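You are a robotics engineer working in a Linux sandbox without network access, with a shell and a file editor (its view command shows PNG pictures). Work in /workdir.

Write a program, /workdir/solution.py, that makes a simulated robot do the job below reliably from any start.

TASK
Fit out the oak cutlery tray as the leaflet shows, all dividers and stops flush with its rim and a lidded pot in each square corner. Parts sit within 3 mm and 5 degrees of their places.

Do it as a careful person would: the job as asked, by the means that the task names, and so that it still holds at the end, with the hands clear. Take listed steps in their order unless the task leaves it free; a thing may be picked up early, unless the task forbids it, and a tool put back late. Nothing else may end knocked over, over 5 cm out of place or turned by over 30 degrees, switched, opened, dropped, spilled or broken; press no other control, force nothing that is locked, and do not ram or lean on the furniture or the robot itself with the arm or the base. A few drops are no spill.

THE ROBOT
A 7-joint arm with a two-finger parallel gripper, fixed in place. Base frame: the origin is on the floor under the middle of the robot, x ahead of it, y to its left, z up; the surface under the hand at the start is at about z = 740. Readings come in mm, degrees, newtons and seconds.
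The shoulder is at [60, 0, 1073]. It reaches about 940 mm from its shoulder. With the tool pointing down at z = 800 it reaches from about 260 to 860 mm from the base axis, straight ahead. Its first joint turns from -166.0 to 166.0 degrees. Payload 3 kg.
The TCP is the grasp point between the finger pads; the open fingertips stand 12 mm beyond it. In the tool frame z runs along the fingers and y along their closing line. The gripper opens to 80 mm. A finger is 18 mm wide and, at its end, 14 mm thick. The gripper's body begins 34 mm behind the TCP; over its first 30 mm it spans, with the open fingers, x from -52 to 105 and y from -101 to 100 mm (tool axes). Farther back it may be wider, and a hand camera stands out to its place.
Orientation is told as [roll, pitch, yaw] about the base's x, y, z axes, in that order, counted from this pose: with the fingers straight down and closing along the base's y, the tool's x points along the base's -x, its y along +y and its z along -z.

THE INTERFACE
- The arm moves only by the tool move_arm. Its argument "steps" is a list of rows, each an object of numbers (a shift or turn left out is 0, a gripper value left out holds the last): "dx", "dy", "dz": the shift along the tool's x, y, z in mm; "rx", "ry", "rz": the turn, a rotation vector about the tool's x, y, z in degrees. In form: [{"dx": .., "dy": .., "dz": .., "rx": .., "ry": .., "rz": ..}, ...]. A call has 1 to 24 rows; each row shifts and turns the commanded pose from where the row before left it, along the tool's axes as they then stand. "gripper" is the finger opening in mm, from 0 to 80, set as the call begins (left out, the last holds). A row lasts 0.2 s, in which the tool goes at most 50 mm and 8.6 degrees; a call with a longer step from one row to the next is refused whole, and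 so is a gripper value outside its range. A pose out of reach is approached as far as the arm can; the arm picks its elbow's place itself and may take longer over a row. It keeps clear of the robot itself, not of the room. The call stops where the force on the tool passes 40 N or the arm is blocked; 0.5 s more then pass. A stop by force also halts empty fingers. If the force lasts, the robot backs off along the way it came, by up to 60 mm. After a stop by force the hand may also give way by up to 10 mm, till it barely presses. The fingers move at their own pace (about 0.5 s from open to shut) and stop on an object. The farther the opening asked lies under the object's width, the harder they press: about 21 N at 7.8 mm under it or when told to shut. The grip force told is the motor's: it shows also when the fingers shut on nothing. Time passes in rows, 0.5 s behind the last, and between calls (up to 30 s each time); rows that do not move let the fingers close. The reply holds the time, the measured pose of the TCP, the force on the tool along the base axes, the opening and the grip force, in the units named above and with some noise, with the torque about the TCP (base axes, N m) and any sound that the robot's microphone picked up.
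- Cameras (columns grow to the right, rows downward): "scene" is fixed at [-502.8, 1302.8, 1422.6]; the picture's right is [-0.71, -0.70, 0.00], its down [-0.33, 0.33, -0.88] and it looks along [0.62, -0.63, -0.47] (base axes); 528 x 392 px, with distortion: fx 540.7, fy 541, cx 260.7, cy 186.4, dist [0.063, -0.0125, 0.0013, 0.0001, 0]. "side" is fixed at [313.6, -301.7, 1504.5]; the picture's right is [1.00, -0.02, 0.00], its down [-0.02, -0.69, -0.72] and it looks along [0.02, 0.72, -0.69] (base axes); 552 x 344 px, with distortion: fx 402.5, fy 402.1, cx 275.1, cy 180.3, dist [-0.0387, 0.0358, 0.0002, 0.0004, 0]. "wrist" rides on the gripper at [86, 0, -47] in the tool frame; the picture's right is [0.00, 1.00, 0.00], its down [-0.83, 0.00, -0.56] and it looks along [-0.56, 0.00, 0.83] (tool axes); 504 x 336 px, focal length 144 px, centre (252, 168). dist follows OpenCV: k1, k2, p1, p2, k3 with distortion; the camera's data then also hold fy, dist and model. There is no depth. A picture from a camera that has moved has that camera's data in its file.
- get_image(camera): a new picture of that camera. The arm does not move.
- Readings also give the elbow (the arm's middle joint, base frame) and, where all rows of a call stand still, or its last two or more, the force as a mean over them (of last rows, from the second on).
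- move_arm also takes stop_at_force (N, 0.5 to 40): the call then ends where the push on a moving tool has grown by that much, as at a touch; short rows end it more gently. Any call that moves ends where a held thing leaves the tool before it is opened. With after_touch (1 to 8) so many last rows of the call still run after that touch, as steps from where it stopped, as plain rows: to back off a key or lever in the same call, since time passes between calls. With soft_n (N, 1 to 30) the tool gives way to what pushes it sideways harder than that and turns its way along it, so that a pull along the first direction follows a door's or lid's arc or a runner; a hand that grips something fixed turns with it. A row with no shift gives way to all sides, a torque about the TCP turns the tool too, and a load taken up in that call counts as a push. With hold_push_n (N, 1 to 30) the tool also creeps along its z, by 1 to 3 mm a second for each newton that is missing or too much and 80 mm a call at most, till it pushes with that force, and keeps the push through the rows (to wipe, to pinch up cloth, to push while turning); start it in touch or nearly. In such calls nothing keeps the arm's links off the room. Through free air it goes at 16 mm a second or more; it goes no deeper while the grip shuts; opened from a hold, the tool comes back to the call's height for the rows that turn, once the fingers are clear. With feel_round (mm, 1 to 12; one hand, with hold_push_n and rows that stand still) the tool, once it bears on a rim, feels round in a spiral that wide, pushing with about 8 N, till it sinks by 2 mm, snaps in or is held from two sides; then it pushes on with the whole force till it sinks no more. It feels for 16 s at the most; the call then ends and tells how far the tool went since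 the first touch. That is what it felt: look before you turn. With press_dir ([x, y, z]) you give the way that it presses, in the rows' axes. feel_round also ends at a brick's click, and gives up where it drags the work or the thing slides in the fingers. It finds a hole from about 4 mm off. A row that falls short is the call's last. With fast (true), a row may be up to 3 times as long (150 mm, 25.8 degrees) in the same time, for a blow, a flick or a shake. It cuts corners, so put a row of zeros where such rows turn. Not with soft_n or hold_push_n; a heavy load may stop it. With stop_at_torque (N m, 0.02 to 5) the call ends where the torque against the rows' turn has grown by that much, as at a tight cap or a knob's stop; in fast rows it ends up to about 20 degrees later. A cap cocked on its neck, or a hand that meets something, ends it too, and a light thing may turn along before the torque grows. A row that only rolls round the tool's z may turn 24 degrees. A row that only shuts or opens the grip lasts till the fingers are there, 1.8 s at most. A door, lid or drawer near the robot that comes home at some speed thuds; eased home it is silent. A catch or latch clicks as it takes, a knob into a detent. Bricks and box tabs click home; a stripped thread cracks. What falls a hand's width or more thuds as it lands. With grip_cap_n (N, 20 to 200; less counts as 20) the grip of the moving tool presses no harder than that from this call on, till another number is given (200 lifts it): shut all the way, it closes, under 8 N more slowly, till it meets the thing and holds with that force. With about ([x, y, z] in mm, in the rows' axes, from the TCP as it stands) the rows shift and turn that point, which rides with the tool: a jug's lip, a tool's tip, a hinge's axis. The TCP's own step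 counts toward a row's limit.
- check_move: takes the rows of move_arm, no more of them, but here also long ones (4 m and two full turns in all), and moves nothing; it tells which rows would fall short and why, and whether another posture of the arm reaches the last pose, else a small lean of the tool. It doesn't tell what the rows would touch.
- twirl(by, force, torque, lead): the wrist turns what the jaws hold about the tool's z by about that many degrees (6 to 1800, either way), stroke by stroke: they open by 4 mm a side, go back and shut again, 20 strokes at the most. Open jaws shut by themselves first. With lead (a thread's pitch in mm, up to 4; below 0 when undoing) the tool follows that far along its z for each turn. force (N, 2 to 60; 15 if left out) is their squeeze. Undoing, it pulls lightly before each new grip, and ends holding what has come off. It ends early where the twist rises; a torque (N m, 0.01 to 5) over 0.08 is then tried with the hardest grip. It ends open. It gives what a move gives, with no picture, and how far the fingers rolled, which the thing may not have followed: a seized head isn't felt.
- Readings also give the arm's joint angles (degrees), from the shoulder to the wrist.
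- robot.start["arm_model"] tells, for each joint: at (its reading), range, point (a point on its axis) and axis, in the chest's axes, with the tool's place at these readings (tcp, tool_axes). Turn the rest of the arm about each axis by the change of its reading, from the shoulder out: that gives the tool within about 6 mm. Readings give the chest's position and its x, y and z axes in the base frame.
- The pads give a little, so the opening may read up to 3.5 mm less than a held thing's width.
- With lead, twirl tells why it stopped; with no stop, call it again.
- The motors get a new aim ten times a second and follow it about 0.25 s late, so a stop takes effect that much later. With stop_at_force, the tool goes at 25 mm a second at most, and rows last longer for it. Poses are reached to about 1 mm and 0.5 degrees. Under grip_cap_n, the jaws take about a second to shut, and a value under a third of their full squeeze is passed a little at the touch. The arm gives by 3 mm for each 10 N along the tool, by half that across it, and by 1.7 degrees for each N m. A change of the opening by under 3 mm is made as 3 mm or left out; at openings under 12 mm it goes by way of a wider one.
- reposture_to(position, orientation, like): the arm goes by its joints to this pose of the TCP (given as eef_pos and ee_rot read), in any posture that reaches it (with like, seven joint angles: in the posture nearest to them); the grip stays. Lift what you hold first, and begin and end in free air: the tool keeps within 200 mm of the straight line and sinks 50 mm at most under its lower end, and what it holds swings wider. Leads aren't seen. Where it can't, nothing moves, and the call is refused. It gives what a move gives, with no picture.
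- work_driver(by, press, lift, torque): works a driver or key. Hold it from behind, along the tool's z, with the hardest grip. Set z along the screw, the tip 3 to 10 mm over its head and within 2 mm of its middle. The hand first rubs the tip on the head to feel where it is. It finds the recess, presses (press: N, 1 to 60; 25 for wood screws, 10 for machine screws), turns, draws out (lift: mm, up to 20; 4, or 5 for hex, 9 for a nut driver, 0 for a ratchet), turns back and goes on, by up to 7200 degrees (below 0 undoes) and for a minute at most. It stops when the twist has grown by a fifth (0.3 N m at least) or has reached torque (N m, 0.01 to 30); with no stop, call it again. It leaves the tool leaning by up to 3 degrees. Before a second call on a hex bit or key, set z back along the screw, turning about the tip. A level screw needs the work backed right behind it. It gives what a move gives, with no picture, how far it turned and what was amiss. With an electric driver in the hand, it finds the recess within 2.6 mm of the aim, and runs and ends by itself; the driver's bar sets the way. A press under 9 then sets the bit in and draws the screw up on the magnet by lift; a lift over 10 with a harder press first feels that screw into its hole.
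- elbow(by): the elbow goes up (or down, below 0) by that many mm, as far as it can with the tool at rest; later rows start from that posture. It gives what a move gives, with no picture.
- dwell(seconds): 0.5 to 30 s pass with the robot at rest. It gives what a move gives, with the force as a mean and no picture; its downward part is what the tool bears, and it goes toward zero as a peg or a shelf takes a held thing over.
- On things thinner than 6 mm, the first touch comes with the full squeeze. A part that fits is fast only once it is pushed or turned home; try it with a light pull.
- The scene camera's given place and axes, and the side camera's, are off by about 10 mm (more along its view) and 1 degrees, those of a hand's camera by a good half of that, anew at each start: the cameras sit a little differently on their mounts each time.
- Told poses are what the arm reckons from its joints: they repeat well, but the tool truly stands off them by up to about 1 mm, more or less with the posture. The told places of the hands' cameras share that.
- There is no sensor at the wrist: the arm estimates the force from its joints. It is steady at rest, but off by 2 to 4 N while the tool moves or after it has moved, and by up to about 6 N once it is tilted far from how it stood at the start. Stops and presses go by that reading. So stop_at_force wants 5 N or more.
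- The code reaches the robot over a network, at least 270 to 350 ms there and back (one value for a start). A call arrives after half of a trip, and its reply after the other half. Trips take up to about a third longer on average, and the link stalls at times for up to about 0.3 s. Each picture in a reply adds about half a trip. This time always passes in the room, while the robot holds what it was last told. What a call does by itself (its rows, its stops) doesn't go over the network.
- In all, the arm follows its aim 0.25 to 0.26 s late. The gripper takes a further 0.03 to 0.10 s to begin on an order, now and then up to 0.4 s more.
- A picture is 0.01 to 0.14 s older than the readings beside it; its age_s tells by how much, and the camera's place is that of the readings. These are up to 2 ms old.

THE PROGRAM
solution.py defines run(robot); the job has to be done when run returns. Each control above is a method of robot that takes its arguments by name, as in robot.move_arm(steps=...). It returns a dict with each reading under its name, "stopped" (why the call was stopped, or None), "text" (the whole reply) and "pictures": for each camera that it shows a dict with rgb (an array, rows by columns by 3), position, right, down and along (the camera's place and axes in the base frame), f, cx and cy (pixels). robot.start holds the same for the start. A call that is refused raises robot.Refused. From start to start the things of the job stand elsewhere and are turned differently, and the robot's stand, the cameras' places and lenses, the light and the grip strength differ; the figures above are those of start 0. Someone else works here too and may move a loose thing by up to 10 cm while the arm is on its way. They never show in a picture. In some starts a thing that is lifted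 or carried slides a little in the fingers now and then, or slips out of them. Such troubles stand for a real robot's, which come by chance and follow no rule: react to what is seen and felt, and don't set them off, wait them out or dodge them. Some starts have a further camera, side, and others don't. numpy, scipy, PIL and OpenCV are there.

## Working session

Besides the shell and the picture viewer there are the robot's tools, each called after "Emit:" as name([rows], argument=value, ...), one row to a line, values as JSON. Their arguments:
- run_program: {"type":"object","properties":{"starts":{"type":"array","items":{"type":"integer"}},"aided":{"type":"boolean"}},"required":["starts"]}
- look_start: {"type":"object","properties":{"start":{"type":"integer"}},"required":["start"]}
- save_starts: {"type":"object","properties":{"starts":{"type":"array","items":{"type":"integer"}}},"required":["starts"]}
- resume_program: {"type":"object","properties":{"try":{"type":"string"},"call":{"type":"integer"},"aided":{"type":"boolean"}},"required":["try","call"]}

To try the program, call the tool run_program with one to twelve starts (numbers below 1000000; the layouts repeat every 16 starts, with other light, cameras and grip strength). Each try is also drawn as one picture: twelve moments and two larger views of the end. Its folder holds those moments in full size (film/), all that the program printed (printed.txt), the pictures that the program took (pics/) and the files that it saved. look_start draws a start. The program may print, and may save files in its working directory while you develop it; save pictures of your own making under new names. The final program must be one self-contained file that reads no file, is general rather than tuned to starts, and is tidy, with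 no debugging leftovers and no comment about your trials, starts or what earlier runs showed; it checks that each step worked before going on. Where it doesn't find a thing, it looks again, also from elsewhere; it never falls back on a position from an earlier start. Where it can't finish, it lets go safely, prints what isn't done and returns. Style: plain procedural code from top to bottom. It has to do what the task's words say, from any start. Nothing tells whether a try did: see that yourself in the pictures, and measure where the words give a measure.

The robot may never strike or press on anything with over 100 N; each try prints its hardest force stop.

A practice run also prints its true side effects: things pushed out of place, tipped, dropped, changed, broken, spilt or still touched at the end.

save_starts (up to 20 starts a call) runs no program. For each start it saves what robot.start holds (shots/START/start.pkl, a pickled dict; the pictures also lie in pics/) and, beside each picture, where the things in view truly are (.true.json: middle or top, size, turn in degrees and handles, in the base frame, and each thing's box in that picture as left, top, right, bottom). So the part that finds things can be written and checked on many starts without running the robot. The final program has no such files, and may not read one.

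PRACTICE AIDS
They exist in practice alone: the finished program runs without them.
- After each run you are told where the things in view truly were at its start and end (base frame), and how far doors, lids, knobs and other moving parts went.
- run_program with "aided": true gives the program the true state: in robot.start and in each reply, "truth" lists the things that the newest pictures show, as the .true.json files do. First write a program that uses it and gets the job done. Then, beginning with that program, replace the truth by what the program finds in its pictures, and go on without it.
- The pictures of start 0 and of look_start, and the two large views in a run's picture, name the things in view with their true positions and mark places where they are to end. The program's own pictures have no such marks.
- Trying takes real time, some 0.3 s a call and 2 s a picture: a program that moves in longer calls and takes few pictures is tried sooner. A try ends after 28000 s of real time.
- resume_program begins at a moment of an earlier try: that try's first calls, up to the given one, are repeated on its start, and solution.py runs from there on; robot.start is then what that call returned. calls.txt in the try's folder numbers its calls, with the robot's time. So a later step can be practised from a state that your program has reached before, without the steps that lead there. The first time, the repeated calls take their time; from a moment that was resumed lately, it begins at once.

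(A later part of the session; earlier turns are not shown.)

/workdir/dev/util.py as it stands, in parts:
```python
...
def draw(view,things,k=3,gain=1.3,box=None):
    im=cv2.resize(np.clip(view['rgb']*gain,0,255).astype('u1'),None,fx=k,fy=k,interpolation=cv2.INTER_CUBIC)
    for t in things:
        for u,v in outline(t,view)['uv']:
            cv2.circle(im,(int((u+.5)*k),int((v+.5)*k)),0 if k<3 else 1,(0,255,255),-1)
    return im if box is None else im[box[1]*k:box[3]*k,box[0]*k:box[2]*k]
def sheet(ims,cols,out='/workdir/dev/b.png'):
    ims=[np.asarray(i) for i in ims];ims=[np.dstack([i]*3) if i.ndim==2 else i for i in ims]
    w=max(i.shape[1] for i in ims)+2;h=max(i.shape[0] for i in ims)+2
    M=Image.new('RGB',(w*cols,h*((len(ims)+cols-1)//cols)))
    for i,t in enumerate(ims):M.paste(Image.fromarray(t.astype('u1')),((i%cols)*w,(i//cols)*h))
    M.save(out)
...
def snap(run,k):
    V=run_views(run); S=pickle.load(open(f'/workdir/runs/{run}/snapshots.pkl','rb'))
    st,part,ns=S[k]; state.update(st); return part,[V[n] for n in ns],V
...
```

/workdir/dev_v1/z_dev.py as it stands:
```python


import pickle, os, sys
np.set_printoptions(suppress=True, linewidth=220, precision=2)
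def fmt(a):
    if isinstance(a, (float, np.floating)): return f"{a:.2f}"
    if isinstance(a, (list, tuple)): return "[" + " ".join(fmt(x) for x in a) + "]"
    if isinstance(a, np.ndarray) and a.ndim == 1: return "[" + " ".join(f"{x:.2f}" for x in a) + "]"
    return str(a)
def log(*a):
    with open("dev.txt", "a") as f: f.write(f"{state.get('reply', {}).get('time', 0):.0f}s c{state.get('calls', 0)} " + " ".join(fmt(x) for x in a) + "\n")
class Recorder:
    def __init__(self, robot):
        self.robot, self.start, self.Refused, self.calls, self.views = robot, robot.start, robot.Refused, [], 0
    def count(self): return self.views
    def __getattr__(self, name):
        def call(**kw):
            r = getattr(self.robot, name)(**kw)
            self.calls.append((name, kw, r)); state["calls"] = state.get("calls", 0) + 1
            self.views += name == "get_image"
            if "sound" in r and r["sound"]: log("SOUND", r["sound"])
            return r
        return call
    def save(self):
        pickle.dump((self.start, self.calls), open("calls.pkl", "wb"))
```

```bash
cd /workdir/runs; for s in 3 6 8 9 12 14; do echo == $s; grep -E "INJECT|SETBACK|found|detour|set down|SOUND|stopped: s|gripped [0-9.]+ .*NOPE" 014_start$s/dev.txt | cut -c1-190 | head -17; done
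```

```text
== 3
147s c75 stopped: stopped in row 1: the force on the tool passed its limit at  [-1.70 0.00 -2.00] [516.50 409.80 777.90]
489s c273 INJECTED DROP stop [473.60 260.80 845.00]
492s c274 SETBACK stop it slipped out of the fingers
522s c288 found True [509.17 291.67 742.88 55.28 -24.33 -44.09] up 0.52 [lane stop [1.81 -2.10 -0.30] -48.00 121]
522s c288    detour 1 10 65.53 [0.00 9.50 22.00 69.28 -69.28 69.28] 64.60 [657.27 428.39 744.00 47.13 -95.98 -95.98] 31.27 8.97 0.00 -75.00
538s c292 SETBACK stop it is no longer where it was
564s c305 found True [509.62 291.17 743.17 55.37 -24.33 -43.86] up 0.52 [lane stop [1.34 -1.54 -0.55] -48.00 121]
564s c305    detour 1 10 65.00 [0.00 9.50 22.00 69.28 -69.28 69.28] 64.60 [657.27 428.39 744.00 47.13 -95.98 -95.98] 31.17 9.25 0.00 -75.00
580s c309 SETBACK stop it is no longer where it was
606s c322 found True [509.26 290.93 743.23 55.07 -24.43 -43.99] up 0.52 [lane stop [1.72 -1.39 -0.70] -48.00 121]
606s c322    detour 1 10 65.02 [0.00 9.50 22.00 69.28 -69.28 69.28] 64.60 [657.27 428.39 744.00 47.13 -95.98 -95.98] 31.40 9.06 0.00 -75.00
622s c326 SETBACK stop it is no longer where it was
648s c339 found True [509.06 291.31 743.30 55.11 -24.59 -43.90] up 0.52 [lane stop [1.95 -1.78 -0.73] -48.00 121]
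648s c339    detour 1 10 64.61 [0.00 9.50 22.00 69.28 -69.28 69.28] 64.60 [657.27 428.39 744.00 47.13 -95.98 -95.98] 31.29 9.01 0.00 -75.00
664s c343 SETBACK stop it is no longer where it was
690s c356 found True [509.02 291.60 742.95 55.19 -24.25 -43.90] up 0.52 [lane stop [1.92 -1.99 -0.40] -48.00 121]
690s c356    detour 1 10 65.47 [0.00 9.50 22.00 69.28 -69.28 69.28] 64.60 [657.27 428.39 744.00 47.13 -95.98 -95.98] 31.36 9.16 0.00 -75.00
== 6
283s c162 INJECTED DROP plain [567.40 514.80 827.00]
288s c163 SETBACK plain it slipped out of the fingers
311s c176 found True [641.90 514.57 744.33 -0.09 -0.08 0.08] up 1.00 [plain divider [0.13 0.39 -0.33] -90.00 0]
461s c263 INJECTED DROP right [563.30 328.90 849.40]
466s c264 SETBACK right it slipped out of the fingers
487s c277 found True [638.53 366.53 758.67 -0.18 0.12 2.11] up 1.00 [housed divider [-0.58 -0.60 -0.67] -88.00 0]
506s c285 SETBACK right the fingers did not get hold of it
521s c298 found True [637.45 367.02 760.23 -0.48 0.66 1.82] up 1.00 [housed divider [0.30 -1.20 -2.22] -88.00 0]
539s c306 SETBACK right the fingers did not get hold of it
557s c319 found True [638.37 366.61 758.75 0.13 0.07 2.17] up 1.00 [housed divider [-0.40 -0.56 -0.75] -88.00 0]
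576s c327 SETBACK right the fingers did not get hold of it
591s c340 found True [638.55 365.67 757.26 0.04 -0.29 2.29] up 1.00 [housed divider [-0.44 0.35 0.74] -88.00 0]
609s c348 SETBACK right the fingers did not get hold of it
628s c361 found True [638.15 366.36 758.50 0.18 -0.04 2.21] up 1.00 [housed divider [-0.13 -0.29 -0.50] -88.00 0]
649s c369 SETBACK right the fingers did not get hold of it
670s c382 found True [637.89 363.00 757.64 -3.78 -0.08 2.33] up 1.00 [housed divider [0.17 1.55 0.40] -88.00 0]
689s c390 SETBACK right the fingers did not get hold of it
== 8
153s c78 INJECTED DROP cross [452.10 369.90 849.40]
159s c79 SETBACK cross it slipped out of the fingers
187s c93 found True [460.91 372.27 790.28 -0.16 0.00 72.89] up 1.00 [cross divider [0.12 -0.32 -0.28] 73.00 0]
208s c101 SETBACK cross the fingers did not get hold of it
270s c127 found True [535.72 319.42 763.17 -81.73 -44.68 44.74] up 0.00 [cross divider [-0.19 0.71 -1.18] 57.00 90]
270s c127    detour 5 10 66.80 [128.97 7.59 22.00 15.70 -119.27 -119.27] 44.00 [615.89 273.92 904.50 -25.08 -87.44 -25.08] 15.04 17.50 75.00 29.65
293s c135 SETBACK cross the fingers did not get hold of it
319s c148 found True [536.07 319.52 762.87 -81.48 -44.40 44.88] up 0.01 [cross divider [-0.56 0.60 -1.01] 57.00 90]
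319s c148    detour 4 10 71.60 [131.00 -3.00 22.00 0.00 127.28 127.28] 44.00 [-61.65 735.74 904.50 43.34 -82.23 43.34] 0.38 17.42 90.00 45.17
342s c156 SETBACK cross the fingers did not get hold of it
368s c169 found True [535.76 319.25 763.10 -81.15 -44.31 44.88] up 0.01 [cross divider [-0.25 0.86 -1.36] 57.00 90]
368s c169    detour 7 10 59.62 [-13.42 -9.50 22.00 0.00 127.28 127.28] 44.00 [606.55 23.70 904.50 -31.99 -85.81 -31.99] 0.67 21.91 90.00 45.73
385s c174 stopped: stopped in row 1: the force on the tool passed its limit at  [-1.10 -1.00 4.30] [473.30 233.50 808.90]
386s c175 stopped: stopped in row 1: the force on the tool changed by as much a [-0.10 -0.10 1.50] [478.50 242.60 808.50]
389s c177 SETBACK cross the fingers did not get hold of it
414s c190 found True [535.79 319.92 762.02 50.13 -91.59 -93.21] up 0.02 [cross divider [-0.27 0.22 -0.40] 57.00 90]
414s c190    detour 4 10 71.60 [-131.00 3.00 22.00 90.00 -0.00 -0.00] 44.00 [-61.65 735.74 904.50 93.76 49.41 -93.76] 1.00 17.43 90.00 45.17
== 9
150s c78 INJECTED DROP cross [422.90 360.20 848.40]
157s c79 SETBACK cross it slipped out of the fingers
186s c93 found True [424.60 363.40 790.17 -0.14 0.12 -76.25] up 1.00 [cross divider [0.33 -0.41 -0.17] 104.00 0]
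205s c100 SETBACK cross the fingers did not get hold of it
233s c114 found True [424.71 363.39 790.44 -0.09 0.04 -76.24] up 1.00 [cross divider [0.26 -0.40 -0.44] 104.00 0]
252s c121 SETBACK cross the fingers did not get hold of it
280s c135 found True [424.61 363.41 790.43 0.00 0.02 -76.22] up 1.00 [cross divider [0.39 -0.40 -0.43] 104.00 0]
299s c142 SETBACK cross the fingers did not get hold of it
327s c156 found True [424.73 363.48 790.41 -0.10 0.02 -76.29] up 1.00 [cross divider [0.25 -0.50 -0.41] 104.00 0]
346s c163 SETBACK cross the fingers did not get hold of it
374s c177 found True [424.58 363.34 790.32 0.09 0.10 103.79] up 1.00 [cross divider [0.37 -0.35 -0.32] 104.00 0]
393s c184 SETBACK cross the fingers did not get hold of it
420s c198 found True [424.67 363.30 790.47 -0.00 0.08 -76.26] up 1.00 [cross divider [0.30 -0.29 -0.47] 104.00 0]
436s c203 stopped: stopped in row 1: the force on the tool changed by as much a [1.20 -2.70 2.10] [437.20 283.20 846.30]
439s c205 SETBACK cross the fingers did not get hold of it
467s c219 found True [424.61 363.48 790.43 -0.12 0.08 -76.28] up 1.00 [cross divider [0.35 -0.50 -0.43] 104.00 0]
575s c283 INJECTED DROP plain [249.50 366.70 825.50]
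== 12
242s c133 INJECTED DROP plain [284.20 542.00 826.30]
245s c134 SETBACK plain it slipped out of the fingers
270s c147 found False [303.87 629.41 796.81 97.15 40.08 32.61] up -0.22 [plain divider [14.87 -21.35 -23.86] -45.00 0]
341s c173 found True [342.44 600.77 746.11 -0.12 0.57 -134.84] up 1.00 [plain divider [-8.54 -7.62 -0.11] -45.00 0]
612s c366 stopped: stopped in row 10: the force on the tool changed by as much  [-2.30 0.30 1.40] [315.80 576.30 795.20]
616s c369 SETBACK plain it does not go in
643s c382 stopped: stopped in row 3: the force on the tool changed by as much a [2.20 1.00 5.30] [367.60 628.40 804.40]
643s c382 set down [-0.57 -1.79 25.29 -0.14 0.70 -0.17] [2.20 1.00 5.30]
678s c398 found True [335.58 596.62 766.91 4.27 -8.87 44.85] up 0.99 [plain divider [4.86 6.12 1.40] -45.00 10]
769s c447 stopped: stopped in row 15: the held thing left the tool; the command [0.40 1.20 -0.20] [188.80 606.50 847.70]
769s c447 SETBACK plain it slipped out of the fingers
830s c473 found False [397.54 576.71 748.96 83.25 -34.97 -38.31] up 0.03 [plain divider [-43.46 36.28 18.31] -45.00 0]
902s c499 found False [381.24 602.64 744.85 -28.84 13.25 -47.22] up 0.86 [cross divider [19.27 12.95 4.25] 135.00 0]
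975s c525 found False [303.80 638.91 871.27 87.09 74.65 -121.89] up 0.07 [plain divider [48.53 -24.30 -104.85] -45.00 0]
1047s c551 found True [214.63 687.50 783.51 153.43 65.98 8.28] up -0.97 [plain divider [-7.52 1.11 -0.16] -44.00 0]
1047s c551    detour 0 10 inf
1047s c551 SETBACK plain the hand can't get at it
== 14
311s c175 stopped: stopped in row 3: the held thing left the tool; the commande [-0.70 0.10 -0.20] [75.00 731.60 824.40]
311s c175 SETBACK plain it slipped out of the fingers
334s c188 found False [123.80 781.56 744.01 0.30 -0.20 44.98] up 1.00 [plain divider [0.22 0.57 -0.01] -45.00 0]
406s c214 found False [419.55 546.95 750.17 16.00 -8.69 -45.79] up 0.95 [cross divider [26.69 39.22 -3.12] 135.00 0]
478s c240 found False [365.92 622.60 858.76 -119.57 45.82 10.58] up -0.61 [plain divider [-0.32 -82.68 -77.31] -45.00 0]
551s c266 found False [352.65 506.16 824.82 -127.23 61.01 -32.17] up -0.73 [plain divider [3.18 43.41 -40.83] -45.00 0]
551s c266 SETBACK plain it is nowhere to be seen
587s c280 found False [124.07 781.53 744.12 0.30 0.05 44.96] up 1.00 [plain divider [-0.13 0.57 -0.12] -45.00 0]
659s c306 found False [394.55 501.43 785.91 -6.47 -46.99 101.51] up 0.75 [plain divider [-15.41 65.89 -34.49] -45.00 0]
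731s c332 found False [357.62 595.84 876.35 81.59 74.56 -126.45] up 0.14 [plain divider [25.26 -22.06 -111.51] -45.00 0]
804s c358 found False [395.57 568.24 751.58 -12.92 -38.50 127.91] up 0.84 [plain divider [-18.62 -2.55 -2.16] -45.00 0]
804s c358 SETBACK plain it is nowhere to be seen
841s c372 found False [124.03 781.55 744.11 0.34 0.30 44.93] up 1.00 [plain divider [-0.19 0.53 -0.11] -45.00 0]
913s c398 found False [367.66 513.60 769.14 -6.79 -18.10 123.85] up 0.96 [plain divider [5.80 47.38 -22.31] -45.00 0]
986s c424 found False [302.01 538.46 874.92 -3.09 88.25 60.54] up 0.12 [plain divider [50.12 4.67 -109.56] -45.00 0]
1058s c450 found False [369.04 498.64 771.51 44.28 -11.61 -57.34] up 0.72 [plain divider [10.70 69.14 -19.39] -45.00 0]
1058s c450 SETBACK plain it is nowhere to be seen
```

```bash
cd /workdir/dev; cat > t.py <<'E'
exec(open('util.py').read())
ims=[]
for s,k in ((3,0),(6,1),(8,0),(9,0),(9,-1),(12,-1),(14,0),(14,-1)):
    part,views,V=snap(f'014_start{s}',k); print(s,part['kind'],views[0]['n'])
    ims+=[draw(v,[],k=1,gain=1.3)[:250,60:444] for v in views[:2]]
sheet(ims,4)
E
python3 t.py
```

```text
3 stop 64
6 right 61
8 cross 24
9 cross 24
9 stop 270
12 plain 121
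14 plain 44
14 right 263
```

View /workdir/dev/b.png

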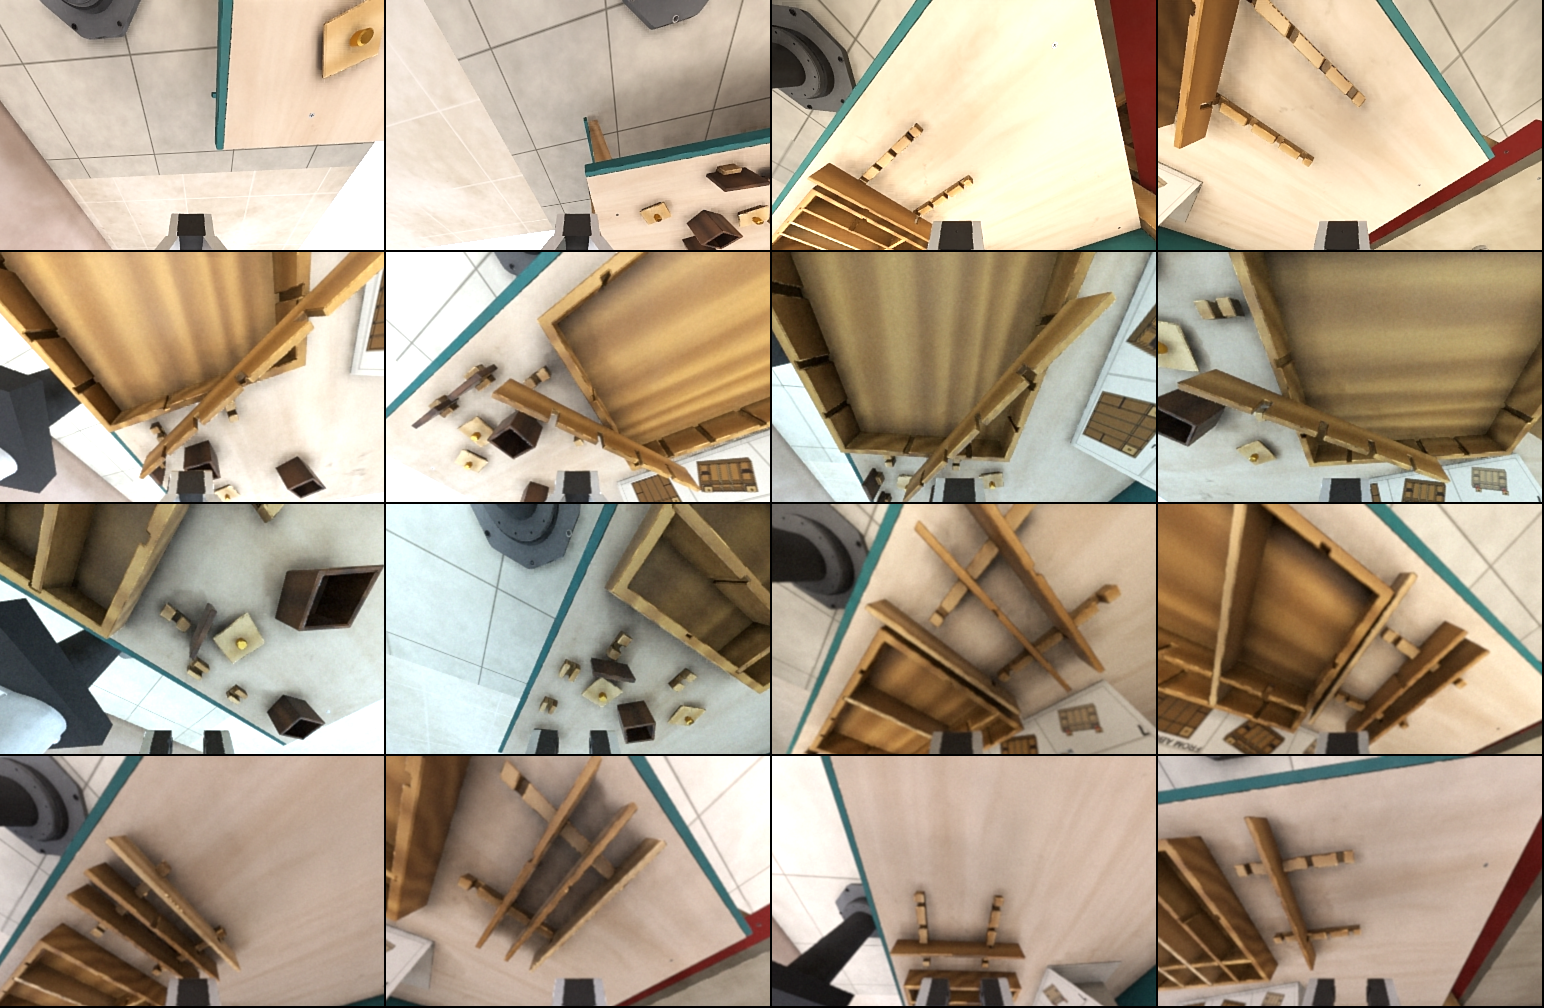

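```bash
cd /workdir/dev; wc -l *.py; ls /workdir; cat a_geometry.py
```

```text
  184 a_geometry.py
  169 b_edges.py
   53 ba0.py
   36 ba1.py
   24 bench.py
    6 build.py
  230 c_find.py
   13 calls.py
  162 d_arm.py
   85 e_survey.py
    8 ed.py
  218 f_again.py
  150 g_plan.py
  282 h_task.py
   28 head.py
   41 head2.py
    7 ik.py
    6 t.py
   24 tab.py
   83 util.py
   79 vis.py
   54 z_dev.py
   10 zoom.py
 1952 total
dev
dev_v1
pics
runs
shots
solution.py
start0
"""Fits out the cutlery tray: dividers, lane stops, pots and lids, in the leaflet's order.

Every part is a model of boxes whose edges are matched to the hand camera's pictures.
Lengths are in mm, angles in degrees, poses are 4 x 4 matrices.
"""
import functools
import itertools

import cv2
import numpy as np
from numpy.linalg import inv, norm
from scipy.optimize import least_squares
from scipy.spatial.transform import Rotation

# ---------------------------------------------------------------- geometry

FINGERS_DOWN = np.diag([-1.0, 1.0, -1.0, 1.0])


def shift(x=0.0, y=0.0, z=0.0):
    pose = np.eye(4)
    pose[:3, 3] = x, y, z
    return pose


def turn(x=0.0, y=0.0, z=0.0):
    pose = np.eye(4)
    pose[:3, :3] = Rotation.from_rotvec([x, y, z], degrees=True).as_matrix()
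    return pose


def as_pose(step):
    return shift(*step[:3]) @ turn(*step[3:])


def as_step(pose):
    return np.r_[pose[:3, 3], Rotation.from_matrix(pose[:3, :3]).as_rotvec(degrees=True)]


def carry(pose, points):
    return np.asarray(points, float) @ pose[:3, :3].T + pose[:3, 3]


def heading(pose):
    """The turn about the vertical, judged by the y axis."""
    return np.degrees(np.arctan2(-pose[0, 1], pose[1, 1]))


def lean(pose):
    return np.degrees(np.arccos(min(1.0, abs(pose[2, 2]))))


def wrap(angle, period=360.0):
    return (angle + period / 2) % period - period / 2


def lattice(*axes):
    return np.stack(np.meshgrid(*axes, indexing="ij"), -1).reshape(-1, len(axes))


def span(half, step):
    count = int(half / step + 1e-6)
    return np.arange(-count, count + 1) * step


# ---------------------------------------------------------------- the kit
# A part's origin is the middle of its underside; a plank's x runs along it.
# The tray's x runs along its long side, and its square corners lie toward +y.

TABLE = 740.0
RIM, FLOOR, PLANK, SLOT = 50.0, 6.0, 44.0, 4.4
LANES = (-98.4, -32.8, 32.8, 98.4)
CROSS_Y, STOP_Y = 68.4, -35.0
POT, LID_PLUG, LID_PLATE, LID_TOP = 56.0, 7.0, 12.2, 26.5
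RACK_LIFT = 4.0
LONG = ("plain", "left", "right")
HALF_LENGTH = {"cross": 164.5, "plain": 134.5, "left": 134.5, "right": 134.5, "stop": 32.3}


def box(x0, x1, y0, y1, z0, z1):
    return [[min(x0, x1), min(y0, y1), z0], [max(x0, x1), max(y0, y1), z1]]


def between_slots(half, slots):
    ends = [-half] + [s + side * SLOT for s in sorted(slots) for side in (-1, 1)] + [half]
    return list(zip(ends[::2], ends[1::2]))


def tray_boxes():
    boxes = [box(-165, 165, -135, 135, 0, FLOOR)]
    for s in (-1, 1):
        boxes += [box(-171, 171, 135 * s, 141 * s, 0, RIM), box(165 * s, 171 * s, -135, 135, 0, RIM)]
        boxes += [box(a, b, 130 * s, 135 * s, FLOOR, RIM) for a, b in between_slots(165, LANES)]
        boxes += [box(160 * s, 165 * s, a, b, FLOOR, RIM) for a, b in between_slots(130, (STOP_Y, CROSS_Y))]
    return boxes


def cross_boxes():
    half = HALF_LENGTH["cross"]
    return [box(-half, half, -4, 4, 0, 22)] + [box(a, b, -4, 4, 22, PLANK) for a, b in between_slots(half, LANES)]


def long_boxes(groove_side):
    half, boxes = HALF_LENGTH["plain"], []
    for a, b in between_slots(half, (STOP_Y, CROSS_Y) if groove_side else (CROSS_Y,)):
        boxes.append(box(a, b, -4, 4, 0, PLANK))
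    boxes.append(box(CROSS_Y - SLOT, CROSS_Y + SLOT, -4, 4, 22, PLANK))
    if groove_side:
        boxes.append(box(STOP_Y - SLOT, STOP_Y + SLOT, -4 * groove_side, groove_side, 0, PLANK))
    return boxes


def pot_boxes():
    walls = [box(-28, 28, 23 * s, 28 * s, 0, POT) for s in (-1, 1)]
    walls += [box(23 * s, 28 * s, -23, 23, 0, POT) for s in (-1, 1)]
    return walls + [box(-23, 23, -23, 23, 0, 5)]


def within(boxes, points):
    points = points[:, None]
    return ((points > boxes[:, 0]) & (points < boxes[:, 1])).all(2).any(1)


def make_shape(boxes, bevel, plain_boxes=()):
    """Samples the convex edges of a union of boxes. plain_boxes only hide things."""
    boxes, axes, rows = np.array(boxes, float), np.eye(3), []
    for corners, k, i, j in itertools.product(boxes, range(3), (0, 1), (0, 1)):
        a, b = (k + 1) % 3, (k + 2) % 3
        out_a, out_b = axes[a] * (2 * i - 1), axes[b] * (2 * j - 1)
        along = np.arange(corners[0, k] + 0.5, corners[1, k])
        points = along[:, None] * axes[k] + corners[i, a] * axes[a] + corners[j, b] * axes[b]
        convex = np.ones(len(points), bool)
        for p, q in ((1, 1), (1, -1), (-1, 1)):
            convex &= ~within(boxes, points + 0.1 * (p * out_a + q * out_b))
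        for run in np.split(np.arange(len(points)), np.flatnonzero(np.diff(convex)) + 1):
            if convex[run[0]]:
                to_end = np.minimum(run - run[0], run[-1] - run) + 0.5
                rest = np.tile(np.r_[axes[k], out_a, out_b, len(rows)], (len(run), 1))
                rows.append(np.c_[points[run], to_end, rest])
    table = np.concatenate(rows)
    return {"boxes": np.array([*boxes, *plain_boxes], float), "bevel": bevel, "point": table[:, :3],
            "to_end": table[:, 3], "along": table[:, 4:7], "face_a": table[:, 7:10],
            "face_b": table[:, 10:13], "edge": table[:, 13].astype(int)}


SHAPES = {
    "tray": make_shape(tray_boxes(), 1.0),
    "cross": make_shape(cross_boxes(), 1.2),
    "plain": make_shape(long_boxes(0), 1.2),
    "left": make_shape(long_boxes(1), 1.2),
    "right": make_shape(long_boxes(-1), 1.2),
    "stop": make_shape([box(-HALF_LENGTH["stop"], HALF_LENGTH["stop"], -4, 4, 0, PLANK)], 1.2),
    "pot": make_shape(pot_boxes(), 1.5),
    "lid": make_shape([box(-28, 28, -28, 28, LID_PLUG, LID_PLATE)], 1.4,
                      [box(-6.5, 6.5, -6.5, 6.5, LID_PLATE, LID_TOP), box(-22, 22, -22, 22, 0, LID_PLUG)]),
}


def bounds(kind):
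    boxes = SHAPES[kind]["boxes"]
    return np.array([boxes[:, 0].min(0), boxes[:, 1].max(0)])


def extent(kind):
    return bounds(kind)[1] - bounds(kind)[0]


def corners(block):
    return lattice(*np.array(block).T)


def hand_boxes(opening):
    """The gripper's body and the fingers, in the tool frame."""
    boxes, w = [box(-52, 26, -101, 101, -64, -33)], opening / 2
    for s in (-1, 1):
        boxes += [box(-9, 9, s * w, s * (w + 14), -10, 12), box(-11, 11, s * (w + 4), s * (w + 21), -20, -8),
                  box(-12, 12, s * (w + 7), s * (w + 29), -34, -18)]
    return np.array(boxes, float)


def new_thing(kind, pose, on="table"):
    """The pose is in the frame of what the thing is on: "table" (the base frame), "tray" or "hand"."""
    return {"kind": kind, "pose": pose, "on": on, "lost": False, "failed grips": []}
```

```bash
cd /workdir/dev; cat h_task.py
```

```text
# ---------------------------------------------------------------- picking up and setting down


def pick(robot, part, grip):
    """Takes the part where it lies, after a last look at it."""
    part.update(on="table", pose=placed(part))
    travel(robot, part["pose"] @ grip["pose"] @ shift(z=-50), gripper=grip["width"] + 14)
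    view, before = look(robot), part["pose"]
    steps = steps_of(span(3, 0.5), span(3, 0.5), yaw=span(1, 0.5)) @ parent_axes(part)
    part["pose"] = part["pose"] @ as_pose(search(part, [view], steps))
    support = refine(part, [view], (3, 3, 0.3, 0.1, 0.1, 3))
    log("pre-grasp", part["kind"], view["n"], support, as_step(inv(before) @ part["pose"]))  #D
    if support < 0.38:
        part["lost"] = True
        raise Setback("it is no longer where it was")

    tool = part["pose"] @ grip["pose"]
    move(robot, tool @ shift(z=-34))
    move(robot, tool, stop_at_force=8)
    if np.abs(as_step(inv(tool) @ state["tool"])).max() < 4:
        set_fingers(robot, 0)
    x, _, z, _, pitch, _ = as_step(inv(tool) @ state["tool"])
    log("gripped", state["opening"], as_step(inv(tool) @ state["tool"]))  #D
    if abs(state["opening"] - grip["width"] + 0.5) > 2.5:
        part.update(lost=True, **{"failed grips": part["failed grips"] + [grip]})
        let_go(robot, grip["width"])
        raise Setback("the fingers did not get hold of it")
    part.update(on="hand", origin=part["pose"], width=grip["width"], pose=inv(grip["pose"] @ as_pose([x, 0, z, 0, pitch, 0])))
    rise(robot, 50)


def let_go(robot, width):
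    set_fingers(robot, width + 12)
    move(robot, state["aim"] @ shift(z=-50), pace=15)


def fit_held(part, views, lengthwise=1.0):
    """Fits the part in the hand. It is taken to have slid or pivoted far only where the pictures clearly say so."""
    start, fits = part["pose"], []
    for widths, favour in (((0.7,), 0.04), ((10, 2), 0.0)):
        part["pose"] = start
        for wide in widths:
            pads, reach = inv(part["pose"]), span(wide, wide / 10)
            pivots = [as_step(pads @ turn(y=pitch) @ part["pose"]) for pitch in span(wide, wide / 14)]
            slides = steps_of(np.unique(reach * lengthwise), span(0.8 * lengthwise, 0.4), reach) @ parent_axes(part)
            part["pose"] = part["pose"] @ as_pose(search(part, views, (np.array(pivots)[:, None] + slides).reshape(-1, 6)))
        sigma = (0.1 + lengthwise, 1, 2, 0.3, 1, 2 if part["width"] == KNOB else 0.3)
        fits.append((refine(part, views, sigma, (2, 1.5, 1.5, 1.5)) + favour, part["pose"]))
    log("   fits", [(s, as_step(inv(start) @ p)[[0, 2, 4]]) for s, p in fits])  #D
    support, part["pose"] = max(fits, key=lambda fit: fit[0])
    return support


def hover(robot, part, pose):
    """Pictures of the held part against three backgrounds, ending a little above the pose."""
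    tool, views = pose @ inv(part["pose"]), []
    travel(robot, shift(z=26) @ tool @ shift(12 if lean(tool) > 20 else 28))
    for target in (state["aim"], shift(z=21) @ tool @ shift(8, 12), shift(z=16) @ tool):
        if views:
            move(robot, target, pace=20)
        views.append(look(robot))
    return views


def set_down(robot, part, rest):
    """Sets the held part down in that pose."""
    fit_held(part, hover(robot, part, shift(z=10) @ rest))
    tool = rest @ inv(part["pose"])
    move(robot, shift(z=12) @ tool, pace=10)
    move(robot, tool, pace=3, stop_at_force=8)
    part.update(on="table", pose=placed(part, state["tool"]))
    log("set down", as_step(inv(rest) @ part["pose"]), state["reply"]["ft_force"])  #D
    part["lost"] = part["kind"] in ("pot", "lid") or np.abs(as_step(inv(rest) @ part["pose"])).max() > 4
    let_go(robot, part["width"])


# ---------------------------------------------------------------- fitting in

SYMMETRY = {"cross": (0, 180), "stop": (0, 180), "pot": (0, 90, 180, 270), "lid": (0, 90, 180, 270)}
# For each attempt: the nudge along and across the part, and the force at which to stop.
ATTEMPTS = ((0, 0, 8), (0, 0, 8), (0.5, 0, 10), (-0.5, 0, 10), (0, 0.6, 12), (0, -0.6, 12), (1.3, 0, 15))


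def track_tray(views):
    tray = state["tray"]
    tray["pose"] = shift(*tray["pose"][:2, 3], TABLE) @ turn(z=heading(tray["pose"]))
    steps = steps_of(span(4, 0.5), span(4, 0.5), span(1, 0.5), yaw=span(1.5, 0.25))
    before = tray["pose"]  #D
    tray["pose"] = tray["pose"] @ as_pose(search(tray, views, steps))
    support = refine(tray, views, (3, 3, 1, 0.2, 0.2, 1))
    log("   tray", support, as_step(inv(before) @ tray["pose"]))  #D
    if support < 0.38:
        tray["lost"] = True
        raise Setback("the tray is no longer where it was")


def foot(part):
    """The corners of the part's underside, in its own frame."""
    return corners(bounds(part["kind"]))[::2]


def insert(robot, part, host, seat):
    """Lowers the held part into its seat, a pose in the frame of the tray or of a pot."""
    kind, half, away = part["kind"], extent(part["kind"])[0] / 2, 1.0
    depth = LID_PLUG if kind == "lid" else RIM - FLOOR

    def tool_at(height, nudge=np.eye(4)):
        return placed(host) @ seat @ shift(z=height) @ nudge @ inv(part["pose"])

    turns = [turn(z=angle) for angle in SYMMETRY.get(kind, (0,))]
    seat = seat @ min(turns, key=lambda turned: strain(within_reach(tool_at(0, turned))))
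    for along, across, force in ATTEMPTS:
        views = hover(robot, part, placed(host) @ seat @ shift(z=depth))
        track_tray(views)
        if host is not state["tray"]:
            before = host["pose"]  #D
            refine(host, views, (0.6, 0.6, 0.2, 0.1, 0.1, 0.6), (1.5, 1.5, 1.5))
            log("   pot", as_step(inv(before) @ host["pose"]))  #D
        before = part["pose"]  #D
        support = fit_held(part, views)
        log("hover", kind, views[-1]["n"], support, as_step(inv(before) @ part["pose"]), along * away, across)  #D
        if support < 0.3:
            raise Setback("it can't be made out in the fingers")

        # After a catch the part is moved away from the end that caught, and a divider is swung at that end.
        nudge = shift(along * away, across)
        if half > 100:
            nudge = shift(along * away, across / 2) @ turn(z=np.degrees(-away * across / 2 / half))
        settle(robot, tool_at(depth + 4, nudge), carry(part["pose"], foot(part)), (0.3, 0.25))

        # The fingers that hold a pot stay above the rim; a lid is pressed home.
        fingers = (inv(placed(host)) @ tool_at(0) @ shift(z=12))[2, 3]
        end = max(0.0, RIM + 2 - fingers) if kind == "pot" else 1.0
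        for height, allowed in [(-1.0, 3.5)] if kind == "lid" else [(depth - 11, depth - 6), (end, end + 9)]:
            rise(robot, (tool_at(height) - state["aim"])[2, 3], pace=3, stop_at_force=force)
            view = look(robot)
            support = fit_held(part, [view], 0.0)
            heights = carry(inv(placed(host) @ seat) @ placed(part, state["tool"]), foot(part))[:, 2]
            log("down", view["n"], support, state["reply"]["ft_force"], height, heights)  #D
            if heights.max() > allowed:
                break
        else:
            part.update(on="tray", pose=inv(state["tray"]["pose"]) @ placed(host) @ seat)
            return let_go(robot, part["width"])
        if np.ptp(heights) > 3:
            away = -np.sign(foot(part)[heights.argmax(), 0])
        rise(robot, depth + 20 - heights.min(), pace=10)
    raise Setback("it does not go in")


def is_seated(part, views):
    """Whether the pictures show the part right down in the seat that it is listed in.

    If a raised or tilted pose suits them clearly better, the part is given that one.
    """
    seat, kind, fits = part["pose"], part["kind"], []
    half_x, half_y, _ = extent(kind) / 2
    tilts = np.degrees(span(6, 1))
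    steps = steps_of(z=np.arange(0, 12, 0.5), roll=tilts / half_y if half_y > 20 else (0,), pitch=tilts / half_x)
    for start, favour in ((seat, 0.05), (seat @ as_pose(search(part, views, steps)), 0.0)):
        part["pose"] = start
        support = refine(part, views, (0.5, 0.5, 0.3, *np.degrees([0.3 / max(half_y, 28), 0.3 / half_x]), 0.5), (1.5, 1.5, 1.5))
        fits.append((support + favour, part["pose"]))
    support, part["pose"] = max(fits, key=lambda fit: fit[0])
    raised = (carry(inv(seat) @ part["pose"], foot(part)) - foot(part))[:, 2]
    upright = kind in HALF_LENGTH or right_way_round(part, views) > 0.6
    log("seated", kind, views[-1]["n"], [f[0] for f in fits], raised, upright)  #D
    return support > 0.38 and raised.max() < 3 and upright


def inspect(robot, part):
    """Looks at a part that is listed in its seat, from two opposite sides."""
    middle = shift(*placed(part)[:2, 3], TABLE) @ turn(z=heading(placed(part)))
    views = [look_from(robot, middle @ turn(z=yaw), -95, 0, 185, 0) for yaw in (82, -98)]
    track_tray(views)
    return is_seated(part, views)


def snap_to_seat(part, host, seat):
    """Lists the part in its seat if it lies nearly there; tells whether it does."""
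    for angle in SYMMETRY.get(part["kind"], (0,)):
        pose = placed(host) @ seat @ turn(z=angle)
        if np.abs(carry(placed(part), foot(part)) - carry(pose, foot(part))).max() < 6:
            part.update(on="tray", pose=inv(state["tray"]["pose"]) @ pose)
            return True
    return False


# ---------------------------------------------------------------- the job

NAMES = {"cross": "cross divider", "plain": "plain divider", "left": "left housed divider",
         "right": "right housed divider", "stop": "lane stop", "pot": "pot", "lid": "lid"}
JOBS = [("cross", shift(0, CROSS_Y, FLOOR))]
JOBS += [(kind, shift(LANES[lane], 0, FLOOR) @ turn(z=90)) for kind, lane in (("plain", 1), ("plain", 2), ("left", 0), ("right", 3))]
JOBS += [("stop", shift(side * 132.2, STOP_Y, FLOOR)) for side in (-1, 1)]
JOBS += [("pot", shift(side * 131.2, 101.2, FLOOR)) for side in (-1, 1)]
JOBS += [("lid", shift(z=POT - LID_PLUG))] * 2


def fit_part(robot, part, host, seat):
    """Gets the part into its seat, starting afresh after each setback; tells whether it is there."""
    for _ in range(14):
        try:
            if held():
                set_down(robot, part, part["origin"])
            if state["tray"]["lost"]:
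                find_tray_again(robot)
            if part["lost"]:
                find_again(robot, part)
                if snap_to_seat(part, host, seat) and inspect(robot, part):
                    return True
            grip, rest = plan(part)
            pick(robot, part, grip)
            if rest is not None:
                set_down(robot, part, rest)
                continue
            insert(robot, part, host, seat)
            if inspect(robot, part):
                return True
            part["lost"] = True
        except (Setback, robot.Refused) as setback:
            print(f"{NAMES[part['kind']]}: {setback}")
            log("SETBACK", part["kind"], setback)  #D
    return False


def next_part(kind):
    """The loose part of that kind that is nearest to the tray; one yet to be found if none is listed."""
    loose = [thing for thing in state["things"] if thing["kind"] == kind and thing["on"] == "table"]
    if not loose:
        loose = [{**new_thing(kind, state["site"]), "lost": True}]
        state["things"] += loose
    return min(loose, key=lambda thing: norm((thing["pose"] - state["site"])[:2, 3]))


def fit_out(robot, undone):
    """Does the jobs in their order, striking each off the list, and then checks them all once more."""
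    find_tray(robot)
    survey(robot)
    pots, fitted = [], []
    for kind, seat in JOBS:
        part, host = next_part(kind), pots.pop(0) if kind == "lid" else state["tray"]
        if not fit_part(robot, part, host, seat):
            return
        undone.remove(kind)
        fitted.append((part, host, seat))
        if kind == "pot":
            pots.append(part)

    views = circle(robot, state["tray"]["pose"], 210, 125)
    track_tray(views)
    for part, host, seat in fitted:
        if part["kind"] == "pot" or is_seated(part, views) or snap_to_seat(part, host, seat) and inspect(robot, part):
            continue
        part["lost"] = True
        if part["kind"] == "cross" or not fit_part(robot, part, host, seat):
            undone.append(part["kind"])


def withdraw(robot):
    """Sets down what the hand may still hold and lifts it clear."""
    for part in held():
        set_down(robot, part, part["origin"])
    rise(robot, max(0.0, TABLE + 260 - state["aim"][2, 3]), pace=30)


def run(robot):
    robot = Recorder(robot)  #D
    note(robot.start)
    state["camera to tool"] = inv(make_view(robot.start["pictures"]["wrist"])["told"]) @ state["tool"]
    undone = [kind for kind, _ in JOBS]
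    for step in (functools.partial(fit_out, undone=undone), withdraw):
        try:
            step(robot)
        except (Setback, robot.Refused) as setback:
            print(f"Stopped: {setback}")
        except Exception:  #D
            import traceback; traceback.print_exc(file=sys.stdout)  #D
    print("Not fitted: " + ", ".join(NAMES[kind] for kind in undone) if undone else "The tray is fitted out.")
    log("END", undone)  #D
    robot.save()  #D
```

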